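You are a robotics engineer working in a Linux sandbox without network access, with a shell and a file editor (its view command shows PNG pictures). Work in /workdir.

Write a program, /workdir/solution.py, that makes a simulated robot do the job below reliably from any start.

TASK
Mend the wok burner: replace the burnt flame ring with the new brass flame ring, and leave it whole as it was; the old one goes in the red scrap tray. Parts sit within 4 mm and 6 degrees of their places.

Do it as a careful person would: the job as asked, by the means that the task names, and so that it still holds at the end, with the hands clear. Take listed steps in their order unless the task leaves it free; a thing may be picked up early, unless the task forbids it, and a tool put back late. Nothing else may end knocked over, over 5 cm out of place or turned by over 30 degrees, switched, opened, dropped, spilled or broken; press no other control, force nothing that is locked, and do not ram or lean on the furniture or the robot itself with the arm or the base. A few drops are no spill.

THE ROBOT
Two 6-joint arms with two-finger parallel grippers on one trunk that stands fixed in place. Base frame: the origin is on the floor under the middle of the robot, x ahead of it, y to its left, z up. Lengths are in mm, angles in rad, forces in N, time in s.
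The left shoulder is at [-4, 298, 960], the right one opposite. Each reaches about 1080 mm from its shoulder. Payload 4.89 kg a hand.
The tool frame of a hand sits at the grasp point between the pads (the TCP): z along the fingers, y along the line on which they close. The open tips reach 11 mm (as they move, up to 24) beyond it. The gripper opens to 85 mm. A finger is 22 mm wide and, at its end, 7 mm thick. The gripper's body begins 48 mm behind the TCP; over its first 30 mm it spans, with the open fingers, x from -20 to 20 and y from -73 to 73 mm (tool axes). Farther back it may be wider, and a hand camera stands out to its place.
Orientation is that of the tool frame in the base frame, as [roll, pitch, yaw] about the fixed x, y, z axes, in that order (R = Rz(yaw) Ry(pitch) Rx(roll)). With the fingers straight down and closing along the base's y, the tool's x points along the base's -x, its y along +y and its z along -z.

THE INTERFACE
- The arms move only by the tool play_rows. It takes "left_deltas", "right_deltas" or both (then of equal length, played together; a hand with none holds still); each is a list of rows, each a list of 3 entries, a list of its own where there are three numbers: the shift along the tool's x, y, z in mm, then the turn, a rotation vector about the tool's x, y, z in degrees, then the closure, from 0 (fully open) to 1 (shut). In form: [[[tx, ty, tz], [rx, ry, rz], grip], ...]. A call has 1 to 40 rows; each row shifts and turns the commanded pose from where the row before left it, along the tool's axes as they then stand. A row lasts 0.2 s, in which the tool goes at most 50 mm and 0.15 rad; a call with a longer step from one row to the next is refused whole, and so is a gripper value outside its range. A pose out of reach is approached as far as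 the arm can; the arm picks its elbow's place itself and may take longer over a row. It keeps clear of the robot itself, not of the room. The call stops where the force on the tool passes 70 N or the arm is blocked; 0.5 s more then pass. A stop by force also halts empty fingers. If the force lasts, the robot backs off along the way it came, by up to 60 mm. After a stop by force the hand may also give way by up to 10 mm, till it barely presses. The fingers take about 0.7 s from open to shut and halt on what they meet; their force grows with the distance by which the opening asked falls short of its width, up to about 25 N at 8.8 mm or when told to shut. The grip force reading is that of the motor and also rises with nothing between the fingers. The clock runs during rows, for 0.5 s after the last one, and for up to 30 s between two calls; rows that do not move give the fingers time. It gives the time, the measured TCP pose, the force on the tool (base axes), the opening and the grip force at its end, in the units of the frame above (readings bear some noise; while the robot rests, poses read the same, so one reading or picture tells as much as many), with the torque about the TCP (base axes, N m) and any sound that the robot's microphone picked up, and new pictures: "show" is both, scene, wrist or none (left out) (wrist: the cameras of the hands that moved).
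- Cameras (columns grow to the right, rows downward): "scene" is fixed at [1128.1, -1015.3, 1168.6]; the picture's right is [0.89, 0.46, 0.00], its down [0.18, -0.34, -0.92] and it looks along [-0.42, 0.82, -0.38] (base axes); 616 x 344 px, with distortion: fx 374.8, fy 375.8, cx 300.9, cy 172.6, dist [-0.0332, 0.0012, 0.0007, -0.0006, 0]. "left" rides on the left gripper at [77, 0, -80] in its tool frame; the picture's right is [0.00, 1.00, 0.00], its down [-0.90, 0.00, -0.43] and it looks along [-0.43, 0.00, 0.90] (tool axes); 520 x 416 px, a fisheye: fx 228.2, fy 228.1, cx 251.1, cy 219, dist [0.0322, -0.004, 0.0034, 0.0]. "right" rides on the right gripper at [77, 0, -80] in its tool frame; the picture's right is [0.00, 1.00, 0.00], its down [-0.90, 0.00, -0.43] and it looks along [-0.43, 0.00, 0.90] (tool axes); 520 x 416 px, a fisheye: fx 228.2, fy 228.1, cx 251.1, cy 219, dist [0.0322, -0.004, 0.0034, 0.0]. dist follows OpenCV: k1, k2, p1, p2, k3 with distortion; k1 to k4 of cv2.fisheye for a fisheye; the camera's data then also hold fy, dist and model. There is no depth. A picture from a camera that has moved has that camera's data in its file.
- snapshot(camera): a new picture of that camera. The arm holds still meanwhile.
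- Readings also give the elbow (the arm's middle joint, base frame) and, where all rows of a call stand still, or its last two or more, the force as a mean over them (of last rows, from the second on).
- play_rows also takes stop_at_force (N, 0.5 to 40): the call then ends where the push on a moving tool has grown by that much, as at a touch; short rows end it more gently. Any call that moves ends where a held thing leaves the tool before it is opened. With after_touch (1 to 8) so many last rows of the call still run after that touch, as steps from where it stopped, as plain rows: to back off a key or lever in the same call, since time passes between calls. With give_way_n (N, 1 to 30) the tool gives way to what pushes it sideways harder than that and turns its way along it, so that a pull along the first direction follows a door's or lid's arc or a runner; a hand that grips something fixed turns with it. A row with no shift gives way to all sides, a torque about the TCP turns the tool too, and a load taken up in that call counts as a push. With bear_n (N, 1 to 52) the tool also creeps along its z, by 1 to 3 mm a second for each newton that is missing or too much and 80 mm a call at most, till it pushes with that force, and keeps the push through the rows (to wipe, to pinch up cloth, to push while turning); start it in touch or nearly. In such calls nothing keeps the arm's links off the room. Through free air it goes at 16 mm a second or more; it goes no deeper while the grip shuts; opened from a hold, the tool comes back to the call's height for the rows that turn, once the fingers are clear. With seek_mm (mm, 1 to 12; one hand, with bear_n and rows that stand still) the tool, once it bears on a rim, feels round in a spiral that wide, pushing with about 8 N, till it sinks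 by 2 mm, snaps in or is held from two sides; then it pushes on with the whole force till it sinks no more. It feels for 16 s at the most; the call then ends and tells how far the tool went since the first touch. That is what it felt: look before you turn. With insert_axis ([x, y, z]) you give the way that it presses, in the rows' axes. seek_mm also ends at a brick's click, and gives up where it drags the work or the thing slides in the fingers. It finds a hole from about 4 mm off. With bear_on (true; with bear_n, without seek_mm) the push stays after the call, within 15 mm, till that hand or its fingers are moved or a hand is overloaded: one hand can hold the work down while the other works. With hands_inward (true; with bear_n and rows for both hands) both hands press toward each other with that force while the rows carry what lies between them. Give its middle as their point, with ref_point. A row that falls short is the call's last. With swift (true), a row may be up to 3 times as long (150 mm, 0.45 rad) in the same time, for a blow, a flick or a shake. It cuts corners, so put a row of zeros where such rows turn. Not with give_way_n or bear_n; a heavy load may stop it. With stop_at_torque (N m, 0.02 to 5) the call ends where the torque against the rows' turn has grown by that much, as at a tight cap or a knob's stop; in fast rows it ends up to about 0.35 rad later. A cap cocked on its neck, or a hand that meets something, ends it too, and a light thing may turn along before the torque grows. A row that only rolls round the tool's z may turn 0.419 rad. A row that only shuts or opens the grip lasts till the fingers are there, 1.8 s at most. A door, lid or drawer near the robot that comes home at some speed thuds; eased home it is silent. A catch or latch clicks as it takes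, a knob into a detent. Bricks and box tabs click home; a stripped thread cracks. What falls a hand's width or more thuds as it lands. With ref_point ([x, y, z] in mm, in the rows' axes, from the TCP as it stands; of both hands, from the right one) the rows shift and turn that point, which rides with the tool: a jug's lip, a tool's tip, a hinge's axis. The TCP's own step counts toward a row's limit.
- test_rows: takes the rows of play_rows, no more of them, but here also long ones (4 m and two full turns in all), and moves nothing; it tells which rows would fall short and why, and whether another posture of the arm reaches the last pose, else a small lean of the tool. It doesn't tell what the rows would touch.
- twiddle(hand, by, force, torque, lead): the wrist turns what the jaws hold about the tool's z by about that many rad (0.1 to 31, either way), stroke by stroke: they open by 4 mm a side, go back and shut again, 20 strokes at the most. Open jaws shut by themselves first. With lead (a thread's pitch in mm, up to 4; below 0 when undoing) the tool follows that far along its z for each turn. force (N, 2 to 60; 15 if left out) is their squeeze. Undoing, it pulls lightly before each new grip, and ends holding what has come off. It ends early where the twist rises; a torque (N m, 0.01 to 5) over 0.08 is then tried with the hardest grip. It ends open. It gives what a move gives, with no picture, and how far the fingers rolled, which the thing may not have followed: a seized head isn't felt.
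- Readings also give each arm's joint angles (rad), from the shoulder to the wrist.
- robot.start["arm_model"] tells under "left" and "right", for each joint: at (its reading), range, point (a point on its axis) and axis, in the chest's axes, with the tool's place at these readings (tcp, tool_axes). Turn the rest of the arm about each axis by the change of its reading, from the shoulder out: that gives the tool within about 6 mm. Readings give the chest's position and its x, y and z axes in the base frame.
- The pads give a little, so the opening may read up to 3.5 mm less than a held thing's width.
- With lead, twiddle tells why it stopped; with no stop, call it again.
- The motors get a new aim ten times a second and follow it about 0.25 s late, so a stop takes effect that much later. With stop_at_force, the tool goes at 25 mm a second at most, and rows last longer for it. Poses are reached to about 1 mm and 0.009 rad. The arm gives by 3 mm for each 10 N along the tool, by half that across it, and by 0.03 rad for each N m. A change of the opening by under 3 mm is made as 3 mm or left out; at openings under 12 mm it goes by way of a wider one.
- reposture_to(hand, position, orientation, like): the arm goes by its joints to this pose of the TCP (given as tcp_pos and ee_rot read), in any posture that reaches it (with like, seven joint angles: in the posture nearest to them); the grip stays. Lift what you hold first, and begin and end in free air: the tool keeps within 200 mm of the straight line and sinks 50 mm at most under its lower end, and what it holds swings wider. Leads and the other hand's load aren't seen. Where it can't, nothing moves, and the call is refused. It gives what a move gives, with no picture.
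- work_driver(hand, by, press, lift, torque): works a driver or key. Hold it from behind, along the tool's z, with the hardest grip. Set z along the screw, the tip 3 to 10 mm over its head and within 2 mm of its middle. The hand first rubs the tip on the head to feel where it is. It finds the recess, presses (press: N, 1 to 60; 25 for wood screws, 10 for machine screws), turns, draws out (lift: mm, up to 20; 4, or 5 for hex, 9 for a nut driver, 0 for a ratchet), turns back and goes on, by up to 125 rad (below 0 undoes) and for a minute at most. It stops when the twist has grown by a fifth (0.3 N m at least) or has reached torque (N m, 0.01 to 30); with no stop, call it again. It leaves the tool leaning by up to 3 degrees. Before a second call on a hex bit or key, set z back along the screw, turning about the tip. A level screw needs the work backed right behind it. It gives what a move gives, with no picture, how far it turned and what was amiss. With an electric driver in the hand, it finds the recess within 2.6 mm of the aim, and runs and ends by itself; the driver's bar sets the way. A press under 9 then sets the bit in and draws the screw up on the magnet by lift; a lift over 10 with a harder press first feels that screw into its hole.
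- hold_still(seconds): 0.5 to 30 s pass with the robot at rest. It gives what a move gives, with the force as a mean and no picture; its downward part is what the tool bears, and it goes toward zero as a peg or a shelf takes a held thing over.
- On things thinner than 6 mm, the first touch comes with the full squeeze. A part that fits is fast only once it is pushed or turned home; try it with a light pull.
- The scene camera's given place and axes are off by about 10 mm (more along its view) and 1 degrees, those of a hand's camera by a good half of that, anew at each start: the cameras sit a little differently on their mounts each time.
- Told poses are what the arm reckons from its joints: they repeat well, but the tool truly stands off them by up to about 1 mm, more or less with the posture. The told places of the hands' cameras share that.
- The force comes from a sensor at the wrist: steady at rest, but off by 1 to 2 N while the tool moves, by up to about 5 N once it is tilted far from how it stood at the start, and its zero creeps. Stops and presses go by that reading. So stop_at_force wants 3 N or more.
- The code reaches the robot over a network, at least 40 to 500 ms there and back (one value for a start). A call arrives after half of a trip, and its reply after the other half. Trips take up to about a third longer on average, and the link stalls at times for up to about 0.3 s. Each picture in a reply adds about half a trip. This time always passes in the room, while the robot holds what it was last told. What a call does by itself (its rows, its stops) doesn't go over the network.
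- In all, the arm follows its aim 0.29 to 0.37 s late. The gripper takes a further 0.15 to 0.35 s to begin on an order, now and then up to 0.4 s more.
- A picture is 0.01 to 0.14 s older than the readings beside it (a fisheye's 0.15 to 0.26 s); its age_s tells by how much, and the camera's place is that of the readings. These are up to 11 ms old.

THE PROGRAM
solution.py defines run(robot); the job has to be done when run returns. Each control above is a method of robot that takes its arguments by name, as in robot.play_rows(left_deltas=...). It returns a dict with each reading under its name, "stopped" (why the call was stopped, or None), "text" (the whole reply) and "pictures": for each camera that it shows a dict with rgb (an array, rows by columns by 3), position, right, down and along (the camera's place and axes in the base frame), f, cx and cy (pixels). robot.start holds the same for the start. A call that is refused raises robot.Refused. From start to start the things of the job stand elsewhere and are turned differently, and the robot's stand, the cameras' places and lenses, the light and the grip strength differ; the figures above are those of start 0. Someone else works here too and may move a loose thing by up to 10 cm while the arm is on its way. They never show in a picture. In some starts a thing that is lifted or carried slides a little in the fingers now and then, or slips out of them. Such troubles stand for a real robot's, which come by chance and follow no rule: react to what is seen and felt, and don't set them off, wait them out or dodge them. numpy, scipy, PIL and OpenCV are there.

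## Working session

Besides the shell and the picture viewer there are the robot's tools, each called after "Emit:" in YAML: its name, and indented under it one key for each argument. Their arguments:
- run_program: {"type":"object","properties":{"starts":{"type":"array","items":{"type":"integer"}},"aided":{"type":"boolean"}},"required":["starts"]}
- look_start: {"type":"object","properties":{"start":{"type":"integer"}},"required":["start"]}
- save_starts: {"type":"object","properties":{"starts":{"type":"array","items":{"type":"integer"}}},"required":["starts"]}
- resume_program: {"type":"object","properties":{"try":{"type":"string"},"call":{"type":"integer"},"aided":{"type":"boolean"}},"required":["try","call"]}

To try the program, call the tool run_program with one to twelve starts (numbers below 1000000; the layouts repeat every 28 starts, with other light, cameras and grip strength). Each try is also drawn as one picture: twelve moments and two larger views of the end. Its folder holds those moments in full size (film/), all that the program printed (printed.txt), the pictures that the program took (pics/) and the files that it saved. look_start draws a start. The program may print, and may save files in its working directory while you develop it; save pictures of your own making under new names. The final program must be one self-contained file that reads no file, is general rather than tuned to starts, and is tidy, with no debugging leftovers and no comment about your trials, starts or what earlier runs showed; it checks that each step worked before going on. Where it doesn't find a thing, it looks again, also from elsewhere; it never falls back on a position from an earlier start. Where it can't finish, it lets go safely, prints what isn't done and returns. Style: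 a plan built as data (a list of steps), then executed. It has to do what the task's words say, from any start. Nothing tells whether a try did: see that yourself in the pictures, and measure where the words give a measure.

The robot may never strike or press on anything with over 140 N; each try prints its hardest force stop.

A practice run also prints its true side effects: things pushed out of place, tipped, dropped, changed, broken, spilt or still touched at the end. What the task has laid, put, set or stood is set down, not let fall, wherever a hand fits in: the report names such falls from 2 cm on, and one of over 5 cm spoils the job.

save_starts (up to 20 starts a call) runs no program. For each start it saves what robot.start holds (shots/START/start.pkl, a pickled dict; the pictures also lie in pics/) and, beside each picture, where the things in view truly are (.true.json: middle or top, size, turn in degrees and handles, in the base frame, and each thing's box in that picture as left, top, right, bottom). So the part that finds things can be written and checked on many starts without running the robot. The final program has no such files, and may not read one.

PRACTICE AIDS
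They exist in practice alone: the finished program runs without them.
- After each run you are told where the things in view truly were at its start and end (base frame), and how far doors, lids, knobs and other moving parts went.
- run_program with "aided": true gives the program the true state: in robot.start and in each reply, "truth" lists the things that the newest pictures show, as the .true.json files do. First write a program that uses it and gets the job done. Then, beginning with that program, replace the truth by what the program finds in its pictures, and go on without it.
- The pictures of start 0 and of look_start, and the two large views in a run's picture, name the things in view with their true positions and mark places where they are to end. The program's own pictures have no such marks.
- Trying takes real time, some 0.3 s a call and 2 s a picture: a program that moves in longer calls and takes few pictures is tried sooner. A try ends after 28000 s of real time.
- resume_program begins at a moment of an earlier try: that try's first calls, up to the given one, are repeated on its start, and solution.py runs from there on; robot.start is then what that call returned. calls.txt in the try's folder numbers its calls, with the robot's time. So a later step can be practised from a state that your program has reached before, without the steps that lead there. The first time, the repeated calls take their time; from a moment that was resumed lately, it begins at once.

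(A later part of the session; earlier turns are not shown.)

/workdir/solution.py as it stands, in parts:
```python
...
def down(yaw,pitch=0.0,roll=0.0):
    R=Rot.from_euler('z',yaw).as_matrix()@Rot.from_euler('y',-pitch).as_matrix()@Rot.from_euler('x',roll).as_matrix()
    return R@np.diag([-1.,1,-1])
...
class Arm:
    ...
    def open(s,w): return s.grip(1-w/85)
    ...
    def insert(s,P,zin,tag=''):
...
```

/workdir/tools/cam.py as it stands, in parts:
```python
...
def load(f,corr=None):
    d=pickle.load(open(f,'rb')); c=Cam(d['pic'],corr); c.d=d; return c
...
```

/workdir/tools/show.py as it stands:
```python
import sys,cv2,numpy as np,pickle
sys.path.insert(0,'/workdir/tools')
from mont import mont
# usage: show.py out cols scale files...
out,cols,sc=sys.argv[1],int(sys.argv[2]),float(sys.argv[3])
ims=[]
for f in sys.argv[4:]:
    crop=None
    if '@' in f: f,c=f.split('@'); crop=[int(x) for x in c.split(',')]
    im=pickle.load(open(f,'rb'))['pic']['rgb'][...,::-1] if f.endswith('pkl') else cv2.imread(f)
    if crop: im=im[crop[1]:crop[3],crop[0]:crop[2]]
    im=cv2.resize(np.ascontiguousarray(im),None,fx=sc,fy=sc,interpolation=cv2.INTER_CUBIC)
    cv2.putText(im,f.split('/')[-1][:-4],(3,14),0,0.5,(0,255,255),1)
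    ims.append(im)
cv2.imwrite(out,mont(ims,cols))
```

View /workdir/tmp/a.png

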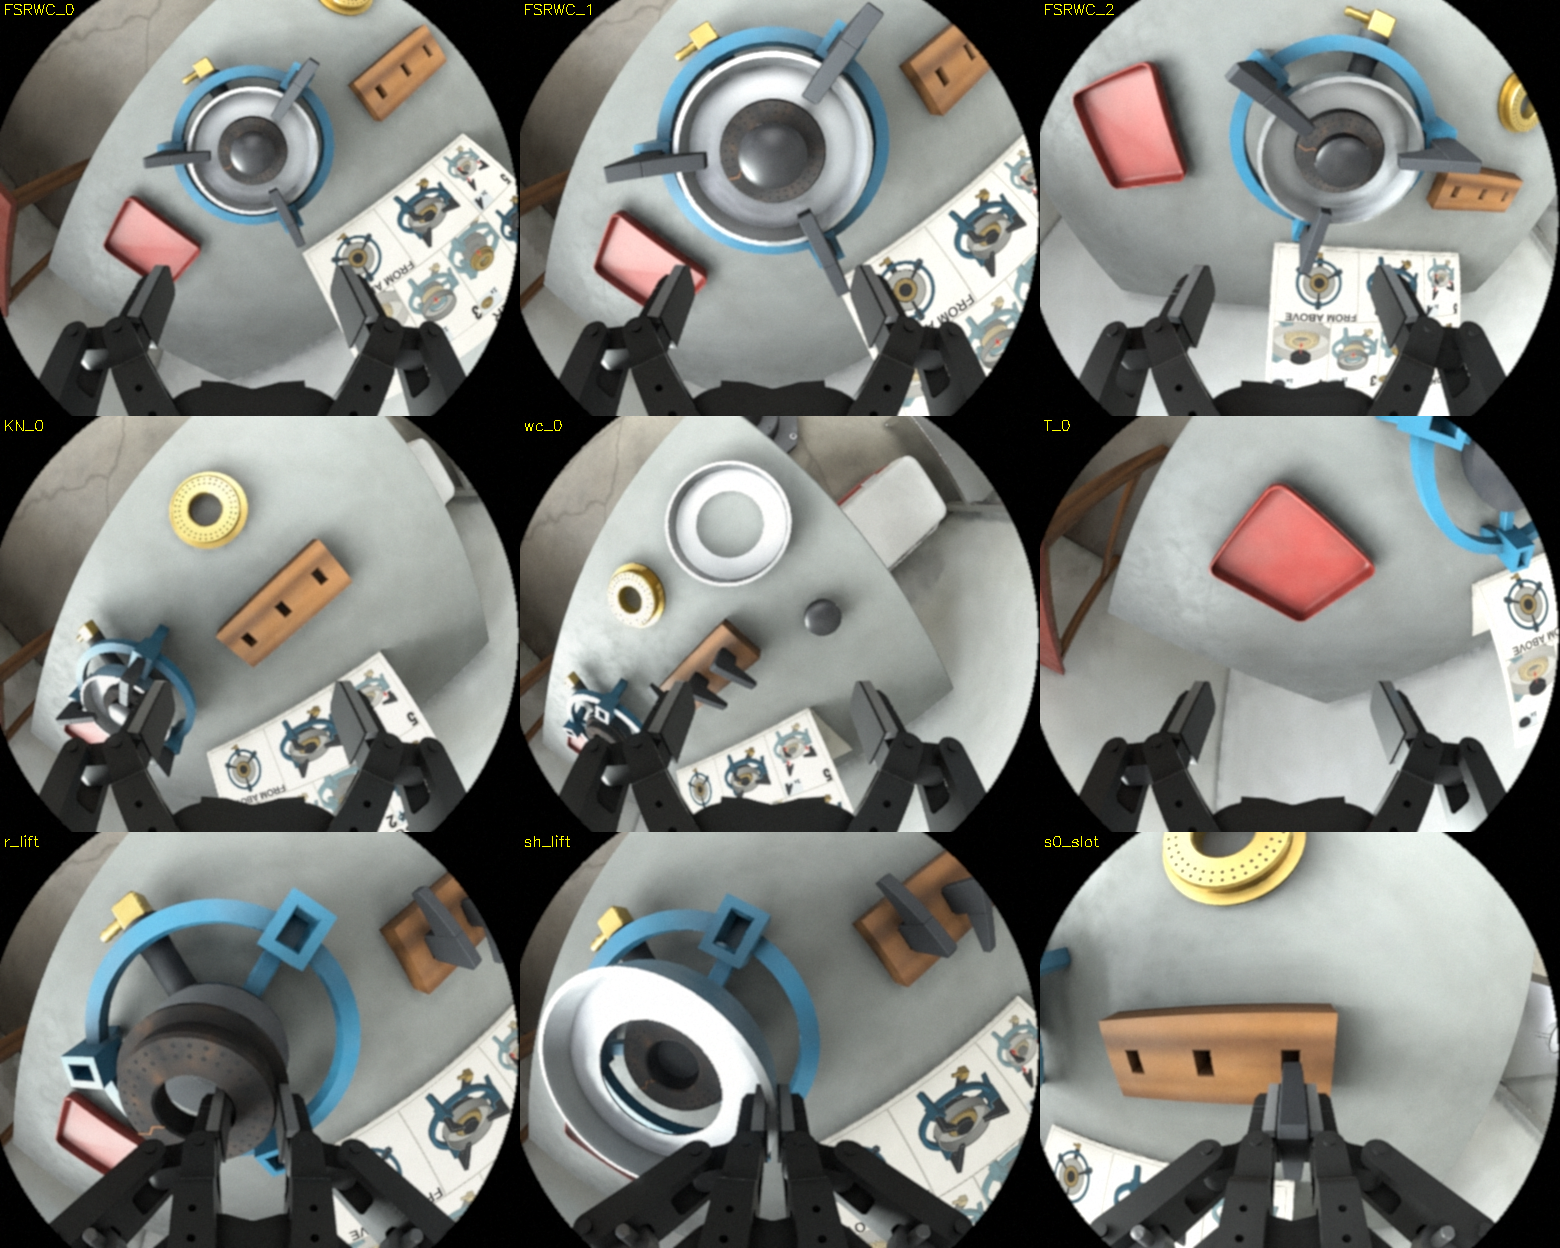

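View /workdir/start0/pics/000_scene.png

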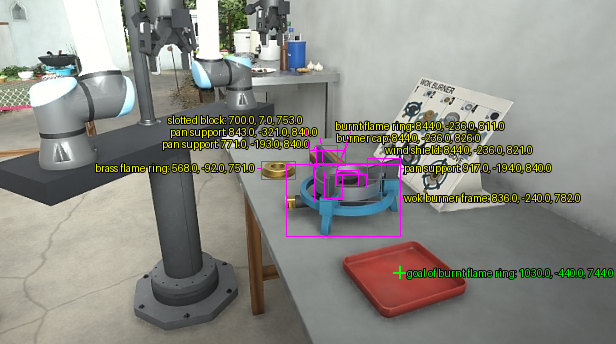

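```bash
cd /workdir; cat > tools/lay2.py <<'E'
import json,glob,pickle,numpy as np
L={}
for s in range(28):
    T={}
    for c in ['scene','left','right']:
        for t in json.load(open(f'shots/{s}/pics/000_{c}.true.json'))['things']:
            k=(t['name'],tuple(t.get('centre',t.get('top'))))
            T[k]=t
    d=pickle.load(open(f'shots/{s}/start.pkl','rb'))
    def g(n):
        x=[(k[1],t['yaw']) for k,t in T.items() if k[0]==n]
        return '%4d,%4d,%4d'%(x[0][0][0],x[0][0][1],x[0][1]) if x else '      -       '
    print('%2d'%s,'B',g('wind shield'),'K',g('slotted block'),'N',g('brass flame ring'),'T',g('red scrap tray'),'Lf',g('leaflet'),'L',np.array(d['left_tcp_pos']).astype(int),'R',np.array(d['right_tcp_pos']).astype(int))
E
python tools/lay2.py; python -c "
import pickle
d=pickle.load(open('shots/0/start.pkl','rb'))
print(d.keys()); print(d['arm_model']['right']); print({k:v for k,v in d['pictures']['right'].items() if k!='rgb'})"; cat runs/009_start0/solution.py | sed -n '/^def run/,$p'
```

```text
 0 B  844,-236, -60 K  700,   7, -45 N  568, -92,  34 T 1030,-440, -41 Lf       -        L [ 470   54 1109] R [ 468 -377 1076]
 1 B  799, 324,  13 K  540, 400,   0 N  530, 220, 142 T 1102, 272, -38 Lf  793, 655, -14 L [ 526  532 1106] R [ 560   -4 1089]
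 2 B  863,-223, -34 K  700,   7, -45 N  617,-133, 160 T 1041,-444, -26 Lf       -        L [ 554   82 1118] R [ 520 -409 1075]
 3 B  799, 251,  13 K  540, 350,   0 N  506, 175,-119 T 1100, 292, -10 Lf       -        L [ 450  462 1121] R [ 602  -55 1041]
 4 B  810, 334,  11 K  540, 400,   0 N  555, 260,  22 T 1098, 266, -24 Lf       -        L [ 505  501 1089] R [ 608  -70 1025]
 5 B  764,-354, -35 K  629,-134, -45 N  490,-271, 133 T  963,-601, -42 Lf       -        L [ 561  -11 1090] R [ 418 -544 1107]
 6 B  790,-334, -47 K  629,-134, -45 N  506,-227, 176 T  968,-530, -13 Lf       -        L [ 560    5 1033] R [ 484 -479 1108]
 7 B  774,-356, -54 K  629,-134, -45 N  498,-254,  85 T  904,-607, -29 Lf       -        L [ 556  -65 1083] R [ 454 -442 1063]
 8 B  769,-327, -40 K  629,-134, -45 N  497,-233,-127 T  939,-514, -55 Lf       -        L [ 558  -53 1053] R [ 516 -606 1049]
 9 B  794,-333, -48 K  629,-134, -45 N  521,-254,-133 T  889,-600, -80 Lf       -        L [ 559  -38 1077] R [ 506 -466 1103]
10 B  856,-227, -59 K  700,   7, -45 N  593, -84, 169 T 1001,-483, -34 Lf       -        L [ 559   44 1068] R [ 581 -403 1070]
11 B  801, 259,  -7 K  540, 350,   0 N  580, 178,  30 T 1047, 198,   6 Lf  926, 553,  10 L [ 632  430 1059] R [ 560  -22 1066]
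12 B  775,-357, -57 K  629,-134, -45 N  518,-199,  61 T 1009,-562, -57 Lf       -        L [ 560  -14 1080] R [ 405 -446 1083]
13 B  780,-341, -35 K  629,-134, -45 N  497,-202,  93 T  905,-618, -58 Lf       -        L [ 560  -21 1023] R [ 400 -443 1030]
14 B  778,-342, -37 K  629,-134, -45 N  541,-274, -61 T  947,-578, -12 Lf       -        L [ 554  -78 1017] R [ 423 -527 1080]
15 B  771, 366,  11 K  490, 400,   0 N  554, 258,   9 T 1044, 328,  -6 Lf       -        L [ 466  566 1085] R [ 474   -1 1110]
16 B  789, 323,  -4 K  490, 400,   0 N  451, 230,-146 T 1041, 272, -11 Lf  874, 641, -18 L [ 579  540 1079] R [ 560  -27 1073]
17 B  816,-265, -61 K  700,   7, -45 N  635,-112, -54 T 1064,-389, -53 Lf       -        L [ 557   60 1080] R [ 560 -501 1083]
18 B  829,-259, -47 K  700,   7, -45 N  625,-161,-110 T 1018,-412, -69 Lf       -        L [ 474   -1 1104] R [ 431 -428 1064]
19 B  820,-307, -45 K  629, -64, -45 N  558,-243,-129 T 1001,-493, -63 Lf       -        L [ 559  -34 1037] R [ 482 -505 1083]
20 B  769,-341, -37 K  629,-134, -45 N  492,-201,-146 T  911,-548, -43 Lf       -        L [ 473   -8 1117] R [ 430 -503 1015]
21 B  759,-378, -43 K  629,-134, -45 N  533,-259, 145 T  970,-524, -62 Lf       -        L [ 560  -14 1069] R [ 405 -578 1097]
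22 B  783, 363,  -3 K  490, 400,   0 N  539, 244, -67 T 1024, 334, -20 Lf  674, 658,  -8 L [ 429  417 1062] R [ 558  -45 1086]
23 B  793,-338, -31 K  629,-134, -45 N  503,-238,  73 T  993,-521, -32 Lf       -        L [ 474   15 1106] R [ 564 -551 1116]
24 B  759,-373, -52 K  629,-134, -45 N  545,-265, 177 T  943,-570, -15 Lf       -        L [ 471  -47 1125] R [ 482 -542 1094]
25 B  774,-353, -54 K  629,-134, -45 N  502,-261,  70 T  937,-584, -69 Lf       -        L [ 558  -41 1095] R [ 403 -502 1050]
26 B  834,-238, -34 K  700,   7, -45 N  575,-117,  44 T 1035,-456, -29 Lf       -        L [ 550  111 1050] R [ 481 -438 1022]
27 B  802,-356, -44 K  629,-134, -45 N  488,-193, -91 T  993,-566, -62 Lf       -        L [ 560   23 1029] R [ 449 -582 1050]
dict_keys(['stopped', 'text', 'time_s', 'left_tcp_pos', 'left_ee_rot', 'left_contact_force', 'left_ft_torque', 'left_width', 'left_finger_force', 'left_joint angles', 'left_elbow', 'right_tcp_pos', 'right_ee_rot', 'right_contact_force', 'right_ft_torque', 'right_width', 'right_finger_force', 'right_joint angles', 'right_elbow', 'chest position', 'chest axes', 'pictures', 'arm_model'])
{'at': [-0.22881, -0.23667, 0.0, 1.94639, 1.70955, 1.5708, -0.22864], 'range': [[-2.96706, 2.96706], [-1.65806, 1.95477], [0.0, 0.0], [0.03491, 2.86234], [-1.15192, 4.76475], [-2.96706, 2.96706], [-3.05433, 3.05433]], 'point': [[60.0, -420.0, 0.0], [91.3, -285.6, 0.0], [91.3, -285.6, 0.0], [-35.5, -390.6, 413.1], [342.6, -478.6, 358.9], [371.4, -355.0, 358.9], [468.8, -377.6, 258.9]], 'axis': [[0.0, 0.0, 1.0], [0.2269, 0.9739, 0.0], [0.0, 0.0, 0.0], [0.2269, 0.9739, 0.0], [-0.2269, -0.9739, 0.0], [-0.9739, 0.2269, 0.0001], [-0.0001, 0.0, -1.0]], 'slides': [False, False, False, False, False, False, False], 'tcp': [468.8, -377.6, 116.8], 'tool_axes':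 [[-1.0, 0.0002, 0.0001], [0.0002, 1.0, 0.0], [-0.0001, 0.0, -1.0]]}
{'position': array([ 392. , -377.9, 1157.3]), 'right': array([-5.e-04,  1.e+00, -4.e-04]), 'down': array([9.029e-01, 7.000e-04, 4.298e-01]), 'along': array([ 4.298e-01, -2.000e-04, -9.029e-01]), 'f': 228.2, 'cx': 251.1, 'cy': 219.0, 'fy': 228.1, 'dist': array([ 0.0322, -0.004 ,  0.0034,  0.    ]), 'model': 'fisheye', 'age_s': 0.182}
def run(robot):
    A=Arm(robot,'right'); L=Arm(robot,'left')
    L.go(([470,330,1110],None))
    B=np.array([843.7,-236.2,0.]); K=np.array([700,7.3,0.])
    def KF(x,y,z=0): return K+U(-np.pi/4)*x+U(np.pi/4)*y+Z*z
    def side(name,P,R,Lp):
        A.over(P,R)
        R2=down(-np.pi/2,1.1)
        L.go(([Lp[0],250,1000],R2),(Lp,R2)); L.r=robot.hold_still(seconds=0.5)
        L.snap(name)
        L.go(([Lp[0],250,1000],R2),([470,330,1110],down(0)))
    for k,(deg,hd,pit,slot) in enumerate([(-90,90,0,-65),(150,-30,0,0),(30,30,0.4,65)]):
        a=np.radians(deg); R=down(np.radians(hd),pit); P=B+U(a)*106
        A.g=0.55
        A.over(P+Z*920,R); 
        A.go((P+Z*858,R),step=20)
        A.grip(1.0); A.st('grip')
        A.go((P+Z*890,R),step=8)
        S=KF(slot,0); R=down(np.pi/4,pit)
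        A.over(S+Z*830,R); A.snap(f's{k}_slot')
        if not A.insert(S+Z*800,20): return
        A.snap(f's{k}_in')
        A.open(35); A.st('open')
        A.go((S+Z*880,R),step=20); A.snap(f's{k}_left')
    A.view('blk_full',K+Z*790,220,0.785,0)
    A.view('blk_full2',K+Z*790,220,0,0.3)
    A.g=0.15
    A.over(B+Z*900,down(0)); A.go((B+Z*843,None),step=10)
    A.grip(1); A.st('cap grip')
    A.go((B+Z*900,None),step=10)
    A.over(KF(-200,60,790),down(0.3)); A.push(-Z*30); A.st('cap down'); A.open(72); A.go((A.p+Z*60,None))
    A.view('cap1',KF(-200,60,760),170,0.3,0); A.view('cap2',KF(-200,60,760),170,0.3,0.6)
    A.view('b_nocap',B+Z*820,200,0,0)
    A.open(30)
    R=down(0)
    P=B+np.array([0,75,0])
    A.over(P+Z*880,R); A.push(-Z*40); A.st('shield at'); A.snap('sh_at')
    A.grip(1); A.st('shield grip'); A.snap('sh_grip')
    A.go((P+Z*880,None),step=6); A.st('shield lift'); A.snap('sh_lift')
    side('sh_side',np.array([560,-150,900.]),down(np.pi/2),[640,60,880])
    A.over(KF(-200,-120,810)+U(0.785+np.pi/2)*75,down(0.785)); A.push(-Z*45); A.st('shield down'); A.open(30); A.go((A.p+Z*60,None))
    A.open(85)
    A.view('shield1',KF(-200,-120,760),220,0.3,0); A.view('shield2',KF(-200,-120,760),220,0.3,0.6)
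    A.view('b_noshield',B+Z*820,190,0,0)
    A.view('b_noshield2',B+Z*820,190,0.5,0.7)
    A.open(45)
    P=B+np.array([0,30,0])
    A.over(P+Z*870,down(0)); A.push(-Z*39); A.st('ring at'); A.snap('r_at')
    A.grip(1); A.st('ring grip'); A.snap('r_grip')
    A.go((P+Z*870,None),step=6); A.st('ring lift'); A.snap('r_lift')
    side('r_side',np.array([560,-120,920.]),down(np.pi/2),[590,10,860])
    A.view('b_bare',B+Z*800,210,0,0)
    A.view('b_bare2',B+Z*800,210,0.5,0.6)
```

```bash
cd /workdir; cat > tmp/m.py <<'E'
import pickle,numpy as np,json,glob
from scipy.spatial.transform import Rotation as Rot
np.set_printoptions(precision=4,suppress=True,linewidth=200)
for s in range(0,28,3):
    d=pickle.load(open(f'shots/{s}/start.pkl','rb'))
    for h in ('left','right'):
        p=d['pictures'][h]; R=Rot.from_euler('xyz',d[h+'_ee_rot']).as_matrix()
        print(s,h,(R.T@(p['position']-d[h+'_tcp_pos'])).round(1),R.T@p['along'],R.T@p['right'],np.array(d[h+'_ee_rot']),d['chest position'],d['arm_model'][h]['point'][0],p['f'],p['cx'])
for f in sorted(glob.glob('shots/*/pics/*.true.json')):
    for t in json.load(open(f))['things']:
        if t['name']=='leaflet': print(f,t['size'],t['centre'],t['yaw'])
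E
python tmp/m.py; cat tools/mont.py; python tools/show.py tmp/a.png 7 0.5 $(for s in $(seq 0 27); do case $s in 1|3|4|11|15|16|22) echo shots/$s/pics/000_left.png;; *) echo shots/$s/pics/000_right.png;; esac; done)
```

```text
0 left [ 77.1  -0.7 -79.8] [-0.4304  0.0001  0.9026] [-0.0007  1.     -0.0004] [-3.141  0.    -3.141] [0.0, 0.1, 960.1] [60.0, 420.0, 0.0] 228.2 251.1
0 right [ 76.7  -0.1 -80.5] [-0.4298 -0.0007  0.9029] [0.0001 1.     0.0008] [-3.142  0.     3.142] [0.0, 0.1, 960.1] [60.0, -420.0, 0.0] 228.2 251.1
3 left [ 77.2   0.8 -79.4] [-0.4303 -0.001   0.9026] [-0.      1.      0.0012] [-3.14   0.     3.142] [0.1, 0.1, 960.1] [60.0, 420.0, 0.0] 228.2 251.1
3 right [ 77.5   0.1 -80.3] [-0.4301 -0.0006  0.9027] [-0.0007  1.      0.0004] [ 3.141  0.    -3.141] [0.1, 0.1, 960.1] [60.0, -420.0, 0.0] 228.2 251.1
6 left [ 76.9  -0.7 -79.7] [-0.4296 -0.001   0.903 ] [-0.0011  1.      0.0005] [ 3.141  0.004 -3.141] [0.1, -0.1, 960.0] [60.0, 420.0, 0.0] 228.2 251.1
6 right [ 76.6   0.1 -80.2] [-0.4298 -0.0016  0.9029] [-0.0012  1.      0.0012] [3.141 0.004 3.142] [0.1, -0.1, 960.0] [60.0, -420.0, 0.0] 228.2 251.1
9 left [ 77.4  -0.5 -79.6] [-0.431   0.0005  0.9024] [ 0.0002  1.     -0.0005] [3.142 0.    3.141] [-0.0, -0.0, 959.9] [60.0, 420.0, 0.0] 228.2 251.1
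9 right [ 77.3  -0.5 -80. ] [-0.4312  0.002   0.9022] [-0.0007  1.     -0.0026] [-3.141 -0.002 -3.142] [-0.0, -0.0, 959.9] [60.0, -420.0, 0.0] 228.2 251.1
12 left [ 77.   -0.6 -79.7] [-0.4304  0.0006  0.9026] [ 0.0012  1.     -0.0002] [-3.141  0.     3.14 ] [0.0, -0.1, 959.8] [60.0, 420.0, 0.0] 228.2 251.1
12 right [ 76.9  -0.1 -80.1] [-0.4308 -0.0004  0.9025] [0.0012 1.     0.001 ] [ 3.141  0.    -3.14 ] [0.0, -0.1, 959.8] [60.0, -420.0, 0.0] 228.2 251.1
15 left [ 76.4  -0.4 -79.8] [-0.4303  0.0012  0.9027] [ 0.0003  1.     -0.0011] [3.141 0.    3.141] [0.0, 0.0, 960.0] [60.0, 420.0, 0.0] 228.2 251.1
15 right [ 76.4  -0.1 -80.1] [-0.431   0.0012  0.9023] [-0.0012  1.     -0.0019] [-3.142  0.001 -3.14 ] [0.0, 0.0, 960.0] [60.0, -420.0, 0.0] 228.2 251.1
18 left [ 77.2   0.4 -79.8] [-0.4282  0.0001  0.9037] [-0.0006  1.     -0.0004] [-3.142  0.    -3.142] [-0.0, -0.1, 960.0] [60.0, 420.0, 0.0] 228.2 251.1
18 right [ 77.    0.2 -80.2] [-0.4283  0.0008  0.9037] [-0.0026  1.     -0.0022] [-3.139  0.002  3.142] [-0.0, -0.1, 960.0] [60.0, -420.0, 0.0] 228.2 251.1
21 left [ 76.9   0.5 -79.8] [-0.4307 -0.001   0.9025] [-0.0011  1.      0.0005] [-3.14  0.   -3.14] [-0.1, 0.2, 960.0] [60.0, 420.0, 0.0] 228.2 251.1
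21 right [ 77.2   0.2 -80.5] [-0.4306 -0.0024  0.9026] [-0.0004  1.      0.0024] [-3.142  0.     3.141] [-0.1, 0.2, 960.0] [60.0, -420.0, 0.0] 228.2 251.1
24 left [ 77.5  -0.5 -79.6] [-0.4301  0.0006  0.9028] [0.0016 1.     0.0001] [3.142 0.    3.141] [0.2, -0.1, 960.1] [60.0, 420.0, 0.0] 228.2 251.1
24 right [ 77.   -0.7 -80.1] [-0.4308  0.0005  0.9024] [0.0025 1.     0.0006] [ 3.14  -0.002  3.139] [0.2, -0.1, 960.1] [60.0, -420.0, 0.0] 228.2 251.1
27 left [ 76.4   0.2 -79.6] [-0.429  -0.001   0.9033] [-0.0002  1.      0.0011] [-3.141  0.    -3.141] [-0.1, 0.1, 960.1] [60.0, 420.0, 0.0] 228.2 251.1
27 right [ 76.5   0.2 -80.3] [-0.4294 -0.002   0.9032] [0.0001 1.     0.0023] [-3.142  0.     3.141] [-0.1, 0.1, 960.1] [60.0, -420.0, 0.0] 228.2 251.1
shots/1/pics/000_left.true.json [420.0, 193.0, 265.0] [793.0, 655.0, 873.0] -14.0
shots/1/pics/000_right.true.json [420.0, 193.0, 265.0] [793.0, 655.0, 873.0] -14.0
shots/1/pics/000_scene.true.json [420.0, 193.0, 265.0] [793.0, 655.0, 873.0] -14.0
shots/11/pics/000_left.true.json [420.0, 193.0, 265.0] [926.0, 553.0, 873.0] 10.0
shots/11/pics/000_right.true.json [420.0, 193.0, 265.0] [926.0, 553.0, 873.0] 10.0
shots/11/pics/000_scene.true.json [420.0, 193.0, 265.0] [926.0, 553.0, 873.0] 10.0
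shots/16/pics/000_left.true.json [420.0, 193.0, 265.0] [874.0, 641.0, 873.0] -18.0
shots/16/pics/000_right.true.json [420.0, 193.0, 265.0] [874.0, 641.0, 873.0] -18.0
shots/16/pics/000_scene.true.json [420.0, 193.0, 265.0] [874.0, 641.0, 873.0] -18.0
shots/22/pics/000_left.true.json [420.0, 193.0, 265.0] [674.0, 658.0, 873.0] -8.0
shots/22/pics/000_right.true.json [420.0, 193.0, 265.0] [674.0, 658.0, 873.0] -8.0
shots/22/pics/000_scene.true.json [420.0, 193.0, 265.0] [674.0, 658.0, 873.0] -8.0
import sys,cv2,numpy as np,pickle,json
def crop(s,cam,names,scale=4,pad=15):
    d=pickle.load(open(f'shots/{s}/start.pkl','rb'))
    im=d['pictures'][cam]['rgb']
    b=[t['box'] for t in json.load(open(f'shots/{s}/pics/000_{cam}.true.json'))['things'] if t['name'] in names and 'box' in t]
    if not b: return None
    b=np.array(b); x0,y0=np.maximum(b[:,:2].min(0)-pad,0); x1,y1=b[:,2:].max(0)+pad
    return cv2.resize(im[y0:y1,x0:x1,::-1],None,fx=scale,fy=scale,interpolation=cv2.INTER_CUBIC)
def mont(ims,cols):
    ims=[i for i in ims if i is not None]
    h=max(i.shape[0] for i in ims); w=max(i.shape[1] for i in ims)
    rows=(len(ims)+cols-1)//cols
    o=np.zeros((rows*h,cols*w,3),np.uint8)
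    for k,i in enumerate(ims): o[k//cols*h:k//cols*h+i.shape[0],k%cols*w:k%cols*w+i.shape[1]]=i
    return o
```

View /workdir/tmp/a.png

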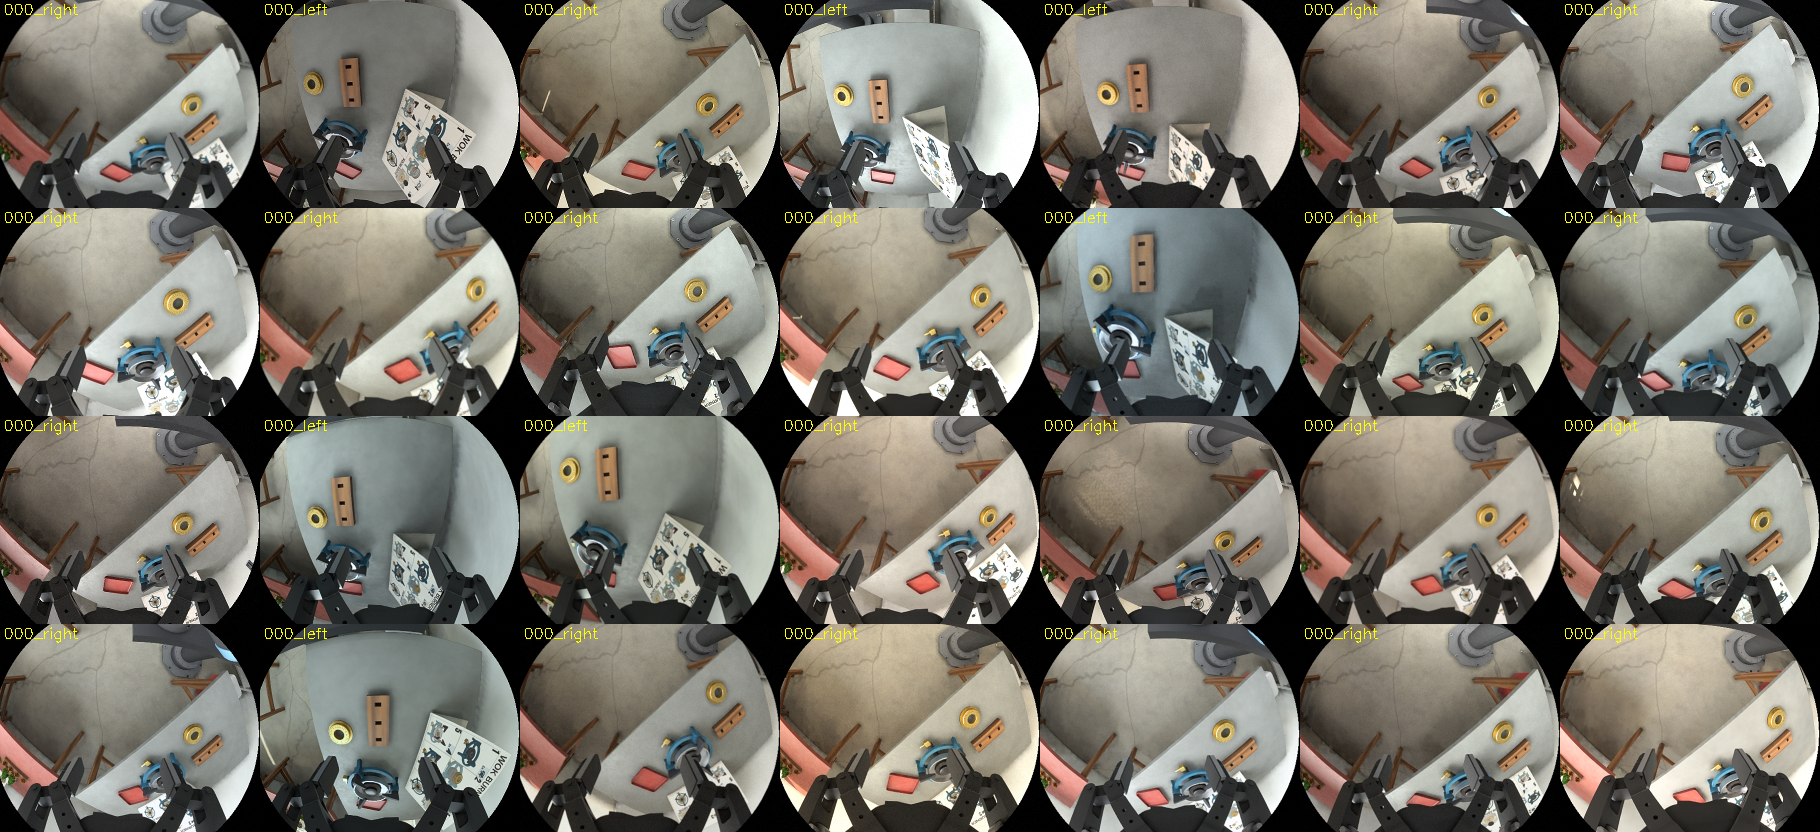

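```bash
mkdir -p /workdir/src; cd /workdir/src
cat > a_head.py <<'E'
"""Mend the wok burner: swap the burnt flame ring for the brass one.

The parts are found by fitting their known shapes to the edges in the hand cameras' pictures.
The job is a list of steps, each of which brings one part to one place and is checked by sight.
Poses are 4x4 matrices; lengths are in mm and angles in rad.
"""
from dataclasses import dataclass, field
from functools import lru_cache
from itertools import product

import cv2
import numpy as np
from scipy.spatial.transform import Rotation

TABLE = 740.0
UP = np.array([0.0, 0.0, 1.0])


class Failure(Exception):
    """A step could not be done."""


# ---------------------------------------------------------------- poses

def shift(x=0.0, y=0.0, z=0.0):
    pose = np.eye(4)
    pose[:3, 3] = x, y, z
    return pose


def turn(x=0.0, y=0.0, z=0.0):
    """The pose that turns by this rotation vector."""
    pose = np.eye(4)
    pose[:3, :3] = cv2.Rodrigues(np.array([x, y, z], float))[0]
    return pose


def placed(position, axes):
    pose = np.eye(4)
    pose[:3, :3], pose[:3, 3] = axes, position
    return pose


def inverse(pose):
    return placed(-pose[:3, 3] @ pose[:3, :3], pose[:3, :3].T)


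def carry(pose, points):
    return np.asarray(points, float) @ pose[:3, :3].T + pose[:3, 3]


def raised(pose, height):
    return shift(z=height) @ pose


def rotation_vector(pose):
    return Rotation.from_matrix(pose[:3, :3]).as_rotvec()


def bearing(vector):
    return np.arctan2(vector[1], vector[0])


def wrapped(angle):
    return (angle + np.pi) % (2 * np.pi) - np.pi


def angle_between(a, b):
    return np.arccos(np.clip(a @ b, -1, 1))


def circle(count):
    return np.linspace(0, 2 * np.pi, count, endpoint=False)


def fingers_down(heading=0.0, pitch=0.0):
    """Tool axes with the camera behind the heading and the fingers swung toward it by pitch."""
    return turn(z=heading) @ turn(y=np.pi - pitch)

E
cat > b_shapes.py <<'E'

# ---------------------------------------------------------------- shapes

def rectangle(a0, a1, b0, b1):
    return [(a0, b0), (a1, b0), (a1, b1), (a0, b1)]


def spaced(a, b, step, inset=0.0):
    """Points about a step apart on the line from a to b, keeping off its ends by inset."""
    a, b = np.asarray(a, float), np.asarray(b, float)
    length = np.linalg.norm(b - a)
    inset = min(inset, length / 3)
    count = max(2, int(round((length - 2 * inset) / step)) + 1)
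    return a + np.linspace(inset, length - inset, count)[:, None] * (b - a) / length


def outline_distance(outline, a, b):
    """Signed distance of points (a, b) from a polygon, negative inside."""
    nearest, inside = np.inf, False
    for (a0, b0), (a1, b1) in zip(outline, np.roll(outline, -1, 0)):
        da, db = a1 - a0, b1 - b0
        along = np.clip(((a - a0) * da + (b - b0) * db) / (da * da + db * db), 0, 1)
        nearest = np.minimum(nearest, np.hypot(a - a0 - along * da, b - b0 - along * db))
        if db:
            inside = inside ^ (((b0 > b) != (b1 > b)) & (a < a0 + (b - b0) * da / db))
    return np.where(inside, -nearest, nearest)


class Solid:
    """An outline in the x-z plane, swept round z or, given half a width, spread along y."""

    CELL, PAD = 0.5, 30.0

    def __init__(self, outline, half=None, at=np.eye(4), plain=()):
        """plain lists the outline's corners that show no edge."""
        self.outline, self.half, self.at, self.plain = np.array(outline, float), half, at, plain
        self.raster = None

    def distance(self, points):
        if self.raster is None:
            outline = self.outline.copy()
            if self.half is None:
                outline[outline[:, 0] == 0, 0] = -self.PAD
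            self.low, high = outline.min(0) - self.PAD, outline.max(0) + self.PAD
            a, b = (np.arange(*span, self.CELL) for span in zip(self.low, high))
            self.raster = outline_distance(outline, a[:, None], b[None, :])
        x, y, z = np.moveaxis(carry(inverse(self.at), points), -1, 0)
        a = np.hypot(x, y) if self.half is None else x
        i, j = (np.clip((value - low) / self.CELL + 0.5, 0, size - 1).astype(int)
                for value, low, size in zip((a, z), self.low, self.raster.shape))
        flat = self.raster[i, j]
        return flat if self.half is None else np.maximum(flat, abs(y) - self.half)

    def edges(self):
        """Rows of a point on an edge and the edge's direction there."""
        corners = [corner for k, corner in enumerate(self.outline) if k not in self.plain]
        if self.half is None:
            rows = [(r * np.cos(a), r * np.sin(a), z, -np.sin(a), np.cos(a), 0)
                    for r, z in corners if r for a in circle(int(24 + 0.6 * r))]
            rows = np.reshape(rows, (-1, 6))
        else:
            lines = [((x, -self.half, z), (x, self.half, z)) for x, z in corners]
            lines += [((a[0], y, a[1]), (b[0], y, b[1])) for y in (-self.half, self.half)
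                      for a, b in zip(self.outline, np.roll(self.outline, -1, 0))]
            rows = np.vstack([line_edge(a, b) for a, b in lines])
        return np.hstack([carry(self.at, rows[:, :3]), rows[:, 3:] @ self.at[:3, :3].T])

    def skin(self, step):
        """Points all over the surface."""
        rim = np.vstack([spaced(a, b, step)
                         for a, b in zip(self.outline, np.roll(self.outline, -1, 0))])
        if self.half is None:
            points = [(r * np.cos(a), r * np.sin(a), z) for r, z in rim
                      for a in circle(int(6.3 * r / step) + 1)]
        else:
            low, high = self.outline.min(0), self.outline.max(0)
            face = np.mgrid[low[0]:high[0]:step, low[1]:high[1]:step].reshape(2, -1).T
            face = face[outline_distance(self.outline, *face.T) < -step / 3]
            across = spaced([-self.half], [self.half], step)[:, 0]
            points = [(x, y, z) for y in across for x, z in rim]
            points += [(x, y, z) for y in across[[0, -1]] for x, z in face]
        return carry(self.at, points)


def line_edge(a, b):
    length = np.linalg.norm(np.subtract(b, a))
    points = spaced(a, b, 3.5 + length / 25, inset=2 + length / 25)
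    return np.hstack([points, np.tile(np.subtract(b, a) / length, (len(points), 1))])


def rim_edges(half_x, half_y, at):
    """The four edges round a level rectangle."""
    corners = carry(at, [(x, y, 0) for x, y in rectangle(-half_x, half_x, -half_y, half_y)])
    return np.vstack([line_edge(a, b) for a, b in zip(corners, np.roll(corners, -1, 0))])


class Shape:
    """The form of a thing. It looks the same when turned by period about z; 0 means round."""

    def __init__(self, solids, period, hue=None, marks=(), edges=None):
        """hue is that of its paint, if it has any; marks are edges beside those of its solids."""
        self.solids, self.period, self.hue = solids, period, hue
        self.skin = np.vstack([solid.skin(7.0) for solid in solids])
        self.low, self.high = self.skin.min(0), self.skin.max(0)
        self.middle = (self.low + self.high) / 2
        self.radius = np.hypot(*self.skin[:, :2].T).max()
        rows = np.vstack([*(edges or [solid.edges() for solid in solids]), *marks])
        rows = rows[self.distance(rows[:, :3]) > -0.6]
        self.edges, self.tangents = rows[:, :3], rows[:, 3:]

    def distance(self, points):
        """Signed distance of points from the surface, told as far as Solid.PAD."""
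        near = np.all((points > self.low - Solid.PAD) & (points < self.high + Solid.PAD), axis=-1)
        result = np.full(near.shape, Solid.PAD)
        if near.any():
            points = points[near]
            result[near] = np.min([solid.distance(points) for solid in self.solids], axis=0)
        return np.minimum(result, Solid.PAD)


SOCKETS = [turn(z=a) @ shift(104, 0, 85) for a in circle(3)]
SLOTS = [shift(0, y, 27) for y in (0, -65, 65)]
RING_SEAT, SHIELD_SEAT, CAP_SEAT = shift(z=60), shift(z=66.2), shift(z=82)
TRAY_FLOOR, TRAY_INSIDE = 4.0, (70.0, 80.0)

FRAME = Shape(
    [Solid(rectangle(96.8, 111, 47.2, 62)),
     Solid([(0, 50.7), (56, 50.7), (56, 60), (19.5, 60), (19.5, 67), (0, 67)], plain=(3, 4)),
     Solid(rectangle(-146, -124, 14, 38), 11),
     *(Solid(outline, half, turn(z=a)) for a in circle(3) for outline, half in [
         (rectangle(86, 122, 46, 85), 14),
         (rectangle(50, 90, 42, 50.7), 7),
         ([(113, 0), (127.3, 0), (118, 46), (97.5, 46)], 8.2)])],
    period=2 * np.pi, hue=3.55, marks=[rim_edges(11, 7, socket) for socket in SOCKETS])
SUPPORT = Shape(
    [Solid([(-13.2, 0), (16.7, 0), (16.7, 46.4), (12.8, 50), (-55.5, 25.6), (-55.5, 17),
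            (-13.2, 17)], 6),
     Solid([(-8, -20), (8, -20), (10, -18), (10, 1), (-10, 1), (-10, -18)], 6)],
    period=2 * np.pi)
RING_BODY = [Solid([(21.3, 0), (52, 0), (52, 6.3), (44, 6.3), (44, 20.3), (42, 22), (23.5, 22),
                    (21.8, 20.3)], plain=(3, 5, 6))]
BURNT_RING = Shape(RING_BODY, period=0)
BRASS_RING = Shape(RING_BODY, period=0, hue=0.87)
SHIELD = Shape(
    [Solid([(45, 0), (78, 0), (78, 30), (73.8, 30), (73.8, 3.4), (45, 3.4)], plain=(4,))], period=0)
CAP = Shape(
    [Solid([(0, -9), (20, -9), (20, 0), (25.8, 0), (25.8, 13), (14, 16), (0, 17)], plain=(2, 5))],
    period=0)
BLOCK = Shape([Solid(rectangle(-37.5, 37.5, 0, 27), 95.2)], period=np.pi, hue=0.45,
              marks=[rim_edges(10.7, 6.5, slot) for slot in SLOTS])
TRAY = Shape(
    [Solid([(-75, 0), (75, 0), (75, 22), (70, 22), (70, 4), (-70, 4), (-70, 22), (-75, 22)], 85),
     *(Solid(rectangle(80, 85, 0, 22), 75, turn(z=a)) for a in (np.pi / 2, -np.pi / 2))],
    period=np.pi, hue=0.0,
    edges=[rim_edges(74, 84, shift(z=21)), rim_edges(72, 82, shift(z=1)),
           rim_edges(70, 80, shift(z=20))])
LEAFLET = Shape([Solid([(-96, 0), (96, 0), (96, 265)], 210)], period=2 * np.pi)


def fingertip_reach(opening):
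    """How far the fingertips reach beyond the TCP."""
    return np.sqrt(57 ** 2 - (opening / 2 - 5.5) ** 2) - 32.6


@lru_cache(maxsize=None)
def hand_skin(opening, step):
    """Points on the gripper, the hand camera and the wrist, in the tool's frame."""
    pad, tip = opening / 2, fingertip_reach(opening)
    finger = [(pad, tip), (pad + 7, tip), (pad + 13, tip - 6), (pad + 13, tip - 45), (pad, tip - 45)]
    links = [(pad + 2, tip - 42), (pad + 30, tip - 44), (72, -67), (72, -92), (10, -92)]
    solids = [Solid(outline, half, turn(z=side * np.pi / 2)) for side in (-1, 1)
              for outline, half in ((finger, 11), (links, 19))]
    solids += [Solid(rectangle(-20, 20, -100, -48), 40),
               Solid([(0, -240), (45, -240), (40, -100), (0, -100)]),
               Solid(rectangle(63, 100, -113, -80), 25),
               Solid(rectangle(-60, -35, -122, -82), 20)]
    return np.vstack([solid.skin(step) for solid in solids])


@dataclass(eq=False)
class Thing:
    """Something on the table or in the hand. Its pose is given in its parent's frame, if any."""

    name: str
    shape: Shape
    local: np.ndarray = None
    parent: 'Thing' = None

    @property
    def pose(self):
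        return self.local if self.parent is None else self.parent.pose @ self.local

    @property
    def root(self):
        return self if self.parent is None else self.parent.root

    @property
    def middle(self):
        return carry(self.pose, self.shape.middle)

    def put(self, pose, parent):
        self.parent = parent
        self.local = pose if parent is None else inverse(parent.pose) @ pose

    def rides_on(self, other):
        return self is other or (self.parent is not None and self.parent.rides_on(other))

    def distance(self, points):
        return self.shape.distance(carry(inverse(self.pose), points))

E
cd /workdir; cat src/a_head.py src/b_shapes.py > tmp/t.py; cat >> tmp/t.py <<'E'
for s in (FRAME,SUPPORT,BRASS_RING,SHIELD,CAP,BLOCK,TRAY,LEAFLET): print(len(s.edges),len(s.skin),s.low,s.high)
print(len(hand_skin(35,6.)),len(hand_skin(35,2.)))
print(fingers_down(0.3,0.2))
import sys; sys.path.insert(0,'tools'); import base; print(base.down(.3,.2))
E
time python tmp/t.py; sed -n '/^def run/,$p' runs/012_start0/solution.py | head -40; ls runs
```

```text
1075 2766 [-146.        -114.3450339    0.       ] [127.3       114.3450339  85.       ]
155 239 [-55.5  -6.  -20. ] [16.7  6.  50. ]
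233 788 [-51.88387769 -51.97096131   0.        ] [52.         51.97096131 22.        ]
310 1515 [-77.92365567 -77.98091158   0.        ] [78.         77.98091158 30.        ]
114 274 [-25.8 -25.8  -9. ] [25.8 25.8 17. ]
180 1012 [-37.5 -95.2   0. ] [37.5 95.2 27. ]
60 2103 [-75. -85.   0.] [75. 85. 22.]
166 7999 [ -96. -210.    0.] [ 96. 210. 265.]
3857 32131
[[-0.93629336 -0.29552021  0.18979606  0.        ]
 [-0.28962948  0.95533649  0.0587108   0.        ]
 [-0.19866933  0.         -0.98006658  0.        ]
 [ 0.          0.          0.          1.        ]]
[[-0.93629336 -0.29552021  0.18979606]
 [-0.28962948  0.95533649  0.0587108 ]
 [-0.19866933  0.         -0.98006658]]
def run(robot):
    A=Arm(robot,'right')
    def st(n):
        q,Q=campose(A.snap()); print(n,'cmd',np.round(A.p,1),'cam-cmd',np.round(q-A.p,2),'read-cmd',np.round(A.pose()[0]-A.p,1),np.round(Rot.from_matrix(Q@A.R.T).as_rotvec()*1000,1))
    rest=[[[0,0,0],[0,0,0],0]]*2
    P=np.array([800,-300,950.])
    A.play(A.rows([(P,down(0))])+rest); st('a')
    for d in [0.4]*4+[-0.4]*4:
        P=P+[0,d,0]; A.play(A.rows([(P,None)])+rest); st('y')
    for d in [0.4]*3+[-0.4]*3:
        P=P+[d,0,0]; A.play(A.rows([(P,None)])+rest); st('x')
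    for d in [-15,15,-15]:
        P=P+[0,0,d]; A.play(A.rows([(P,None)],step=3)+rest); st('z')
    robot.play_rows(right_deltas=A.rows([([1050,-300,950],None)])); A.r=robot.hold_still(seconds=0.5); st('far')
    robot.play_rows(right_deltas=A.rows([([800,-300,950],None)])); A.r=robot.hold_still(seconds=0.5); st('back')
    A.r=robot.play_rows(right_deltas=A.rows([([1050,-300,950],None),([800,-300,950],None)])); st('far+back'); print(list(A.r.keys()))
002_start1
004_start0
005_start0
006_start0
007_start0
008_start0
009_start0
010_start0
011_start0
012_start0
real	0m0.406s
user	0m0.550s
sys	0m0.052s
```

```bash
cd /workdir/src
cat > d_arm.py <<'E'

# ---------------------------------------------------------------- the arm

class Arm:
    """One arm: what it can reach, and its moves in terms of poses of the tool."""

    FULL_OPENING = 85.0

    def __init__(self, robot, side):
        self.robot, self.side, self.reading = robot, side, robot.start
        self.outward = 1 if side == 'left' else -1
        self.base = np.add(robot.start['chest position'], robot.start['arm_model'][side]['point'][0])
        self.aim = self.measured
        self.closure = float(np.clip(1 - self.opening / self.FULL_OPENING, 0, 1))
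        self.camera = Camera()

    @property
    def measured(self):
        axes = Rotation.from_euler('xyz', self.reading[self.side + '_ee_rot']).as_matrix()
        return placed(self.reading[self.side + '_tcp_pos'], axes)

    @property
    def opening(self):
        return self.reading[self.side + '_width']

    def posture(self, pose):
        """The first joint's angle, the span from shoulder to wrist and the last joint's angle."""
        wrist = pose[:3, 3] - 242 * pose[:3, 2] - self.base
        pan = bearing(wrist) + self.outward * np.arcsin(134 / max(np.hypot(*wrist[:2]), 134))
        ahead = np.array([np.cos(pan), np.sin(pan), 0])
        link = np.cross(pose[:3, 2], np.cross(UP, ahead))
        link /= np.linalg.norm(link)
        span = np.hypot((wrist - 100 * link) @ ahead, (wrist - 100 * link)[2])
        return pan, span, np.arctan2(link @ pose[:3, 1], -link @ pose[:3, 0])

    def reaches(self, pose, spare=0.0):
        _, span, roll = self.posture(pose)
        off_base = np.linalg.norm((pose[:3, 3] - self.base)[:2])
        return (260 + spare < span < 808 - spare and abs(roll) < 2.95 - spare / 100
                and off_base > 320 + spare and pose[0, 3] > 320)

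    def swing(self, pose):
        """The heading, unwound as the last joint has it, and the lean off straight down."""
        pan, _, roll = self.posture(pose)
        slant = pose @ inverse(fingers_down())
        _, _, z, w = Rotation.from_matrix(slant[:3, :3]).as_quat()
        heading = pan - roll + wrapped(2 * np.arctan2(z, w) - pan + roll)
        return np.r_[heading, rotation_vector(turn(z=-heading) @ slant)]

    def path(self, start, goal, step):
        """Poses from start to goal, one for each row, that keep the last joint off its stops."""
        a, b = self.swing(start), self.swing(goal)
        way = goal[:3, 3] - start[:3, 3]
        count = int(max(np.linalg.norm(way) / step, np.linalg.norm(b - a) / 0.13)) + 1
        poses = []
        for share in np.linspace(0, 1, count + 1)[1:]:
            heading, *lean = a + share * (b - a)
            poses.append(shift(*start[:3, 3] + share * way) @ turn(z=heading) @ turn(*lean)
                         @ fingers_down())
        return poses

    def play(self, poses, **options):
        """Goes through the poses, a row for each, and tells whether it got through unstopped."""
        for first in range(0, len(poses), 40):
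            chunk = poses[first:first + 40]
            steps = [inverse(a) @ b for a, b in zip([self.aim, *chunk], chunk)]
            rows = [[step[:3, 3].tolist(), np.degrees(rotation_vector(step)).tolist(), self.closure]
                    for step in steps]
            self.reading = self.robot.play_rows(**{self.side + '_deltas': rows}, **options)
            short = 'out of reach' in self.reading['text']
            self.aim = self.measured if short or self.reading['stopped'] else chunk[-1]
            if self.reading['stopped']:
                return False
        return True

    def move(self, *goals, step=40.0):
        """Goes through the goals and comes to rest."""
        poses = [self.aim]
        for goal in goals:
            poses += self.path(poses[-1], goal, step)
        return self.play(poses[1:] + poses[-1:] * 2)

    def feel(self, way, force, step):
        """Shifts the tool by way until it touches, and tells how far it got."""
        start, length = self.aim, np.linalg.norm(way)
        if self.play(self.path(start, shift(*way) @ start, step), stop_at_force=force):
            return length
        gone = (self.aim - start)[:3, 3] @ way / length
        self.aim = shift(*way * gone / length) @ start
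        return gone

    def set_opening(self, opening):
        self.closure = 1 - opening / self.FULL_OPENING
        self.play([self.aim])

    def look(self):
        data = self.robot.snapshot(camera=self.side)['pictures'][self.side]
        picture = Picture(data, self.camera, self.opening)
        self.aim = picture.tool
        return picture

E
cat > /workdir/tools/rec.py <<'E'


import pickle as _pickle, time as _time, traceback as _tb
_run = run
class _Rec:
    def __init__(self, robot):
        self._r = robot; self.start = robot.start; self.Refused = robot.Refused
        self._f = open('log.pkl', 'wb'); self._put(('start', {}, robot.start)); self.n = 0
    def _put(self, x):
        _pickle.dump(x, self._f); self._f.flush()
    def __getattr__(self, name):
        def call(**k):
            r = getattr(self._r, name)(**k); self.n += 1
            self._put((name, k, r))
            if r.get('stopped') and 'as was asked' not in r['stopped'] or 'out of reach' in r['text']:
                print('   [%d] %s STOP %s' % (self.n, r.get('time_s'), [l[:170] for l in r['text'].split('\n') if not l.startswith(('left_', 'right_', 'chest', 'time', 'right joints', 'left joints'))]))
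            return r
        return call
def run(robot):
    global REC
    t = _time.time(); c = _time.process_time(); REC = _Rec(robot)
    try:
        _run(REC)
    except Exception:
        print(_tb.format_exc())
    print('real %.0f cpu %.0f calls %d' % (_time.time() - t, _time.process_time() - c, REC.n))
E
cat > /workdir/tmp/gather.py <<'E'
MOUNT = placed((77, 0, -80), np.array([[0, 1, 0], [-0.9028, 0, -0.4301], [-0.4301, 0, 0.9028]]).T)
class Camera: pass
class Picture:
    def __init__(s,d,c,o):
        u,_,v=np.linalg.svd(np.array([d['right'],d['down'],d['along']]).T@MOUNT[:3,:3].T); R=u@v
        s.tool=placed(d['position']-R@MOUNT[:3,3],R)
def view(target,dist,heading,pitch):
    R=fingers_down(heading,pitch); d=(R@MOUNT)[:3,:3]@[0,-np.sin(.3),np.cos(.3)]
    return shift(*target-d*dist-R[:3,:3]@MOUNT[:3,3])@R
def run(robot):
    arms=[Arm(robot,s) for s in ('left','right')]
    B=None
    for t in robot.start['truth']:
        if t['name']=='wind shield': B=np.array(t['centre'],float)
    for a in arms:
        for x,y,p in ((740,230,0),(840,440,0.35)):
            a.move(shift(x,y*a.outward,1090)@fingers_down(0,p)); a.look()
    arms.sort(key=lambda a:np.linalg.norm(a.base-B))
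    a,o=arms
    o.move(shift(420,420*o.outward,1150)@fingers_down())
    pan=bearing(B-a.base)
    for dist,h,p in ((300,0,0.3),(230,1.4,0),(250,2.6,-0.1),(230,-1.5,0.2)):
        v=view(B,dist,pan+h,p); print(a.reaches(v),v[:3,3])
        a.move(v); a.look()
E
cd /workdir; cat src/a_head.py src/b_shapes.py src/d_arm.py tmp/gather.py tools/rec.py > solution.py
```

```text
(no output)
```

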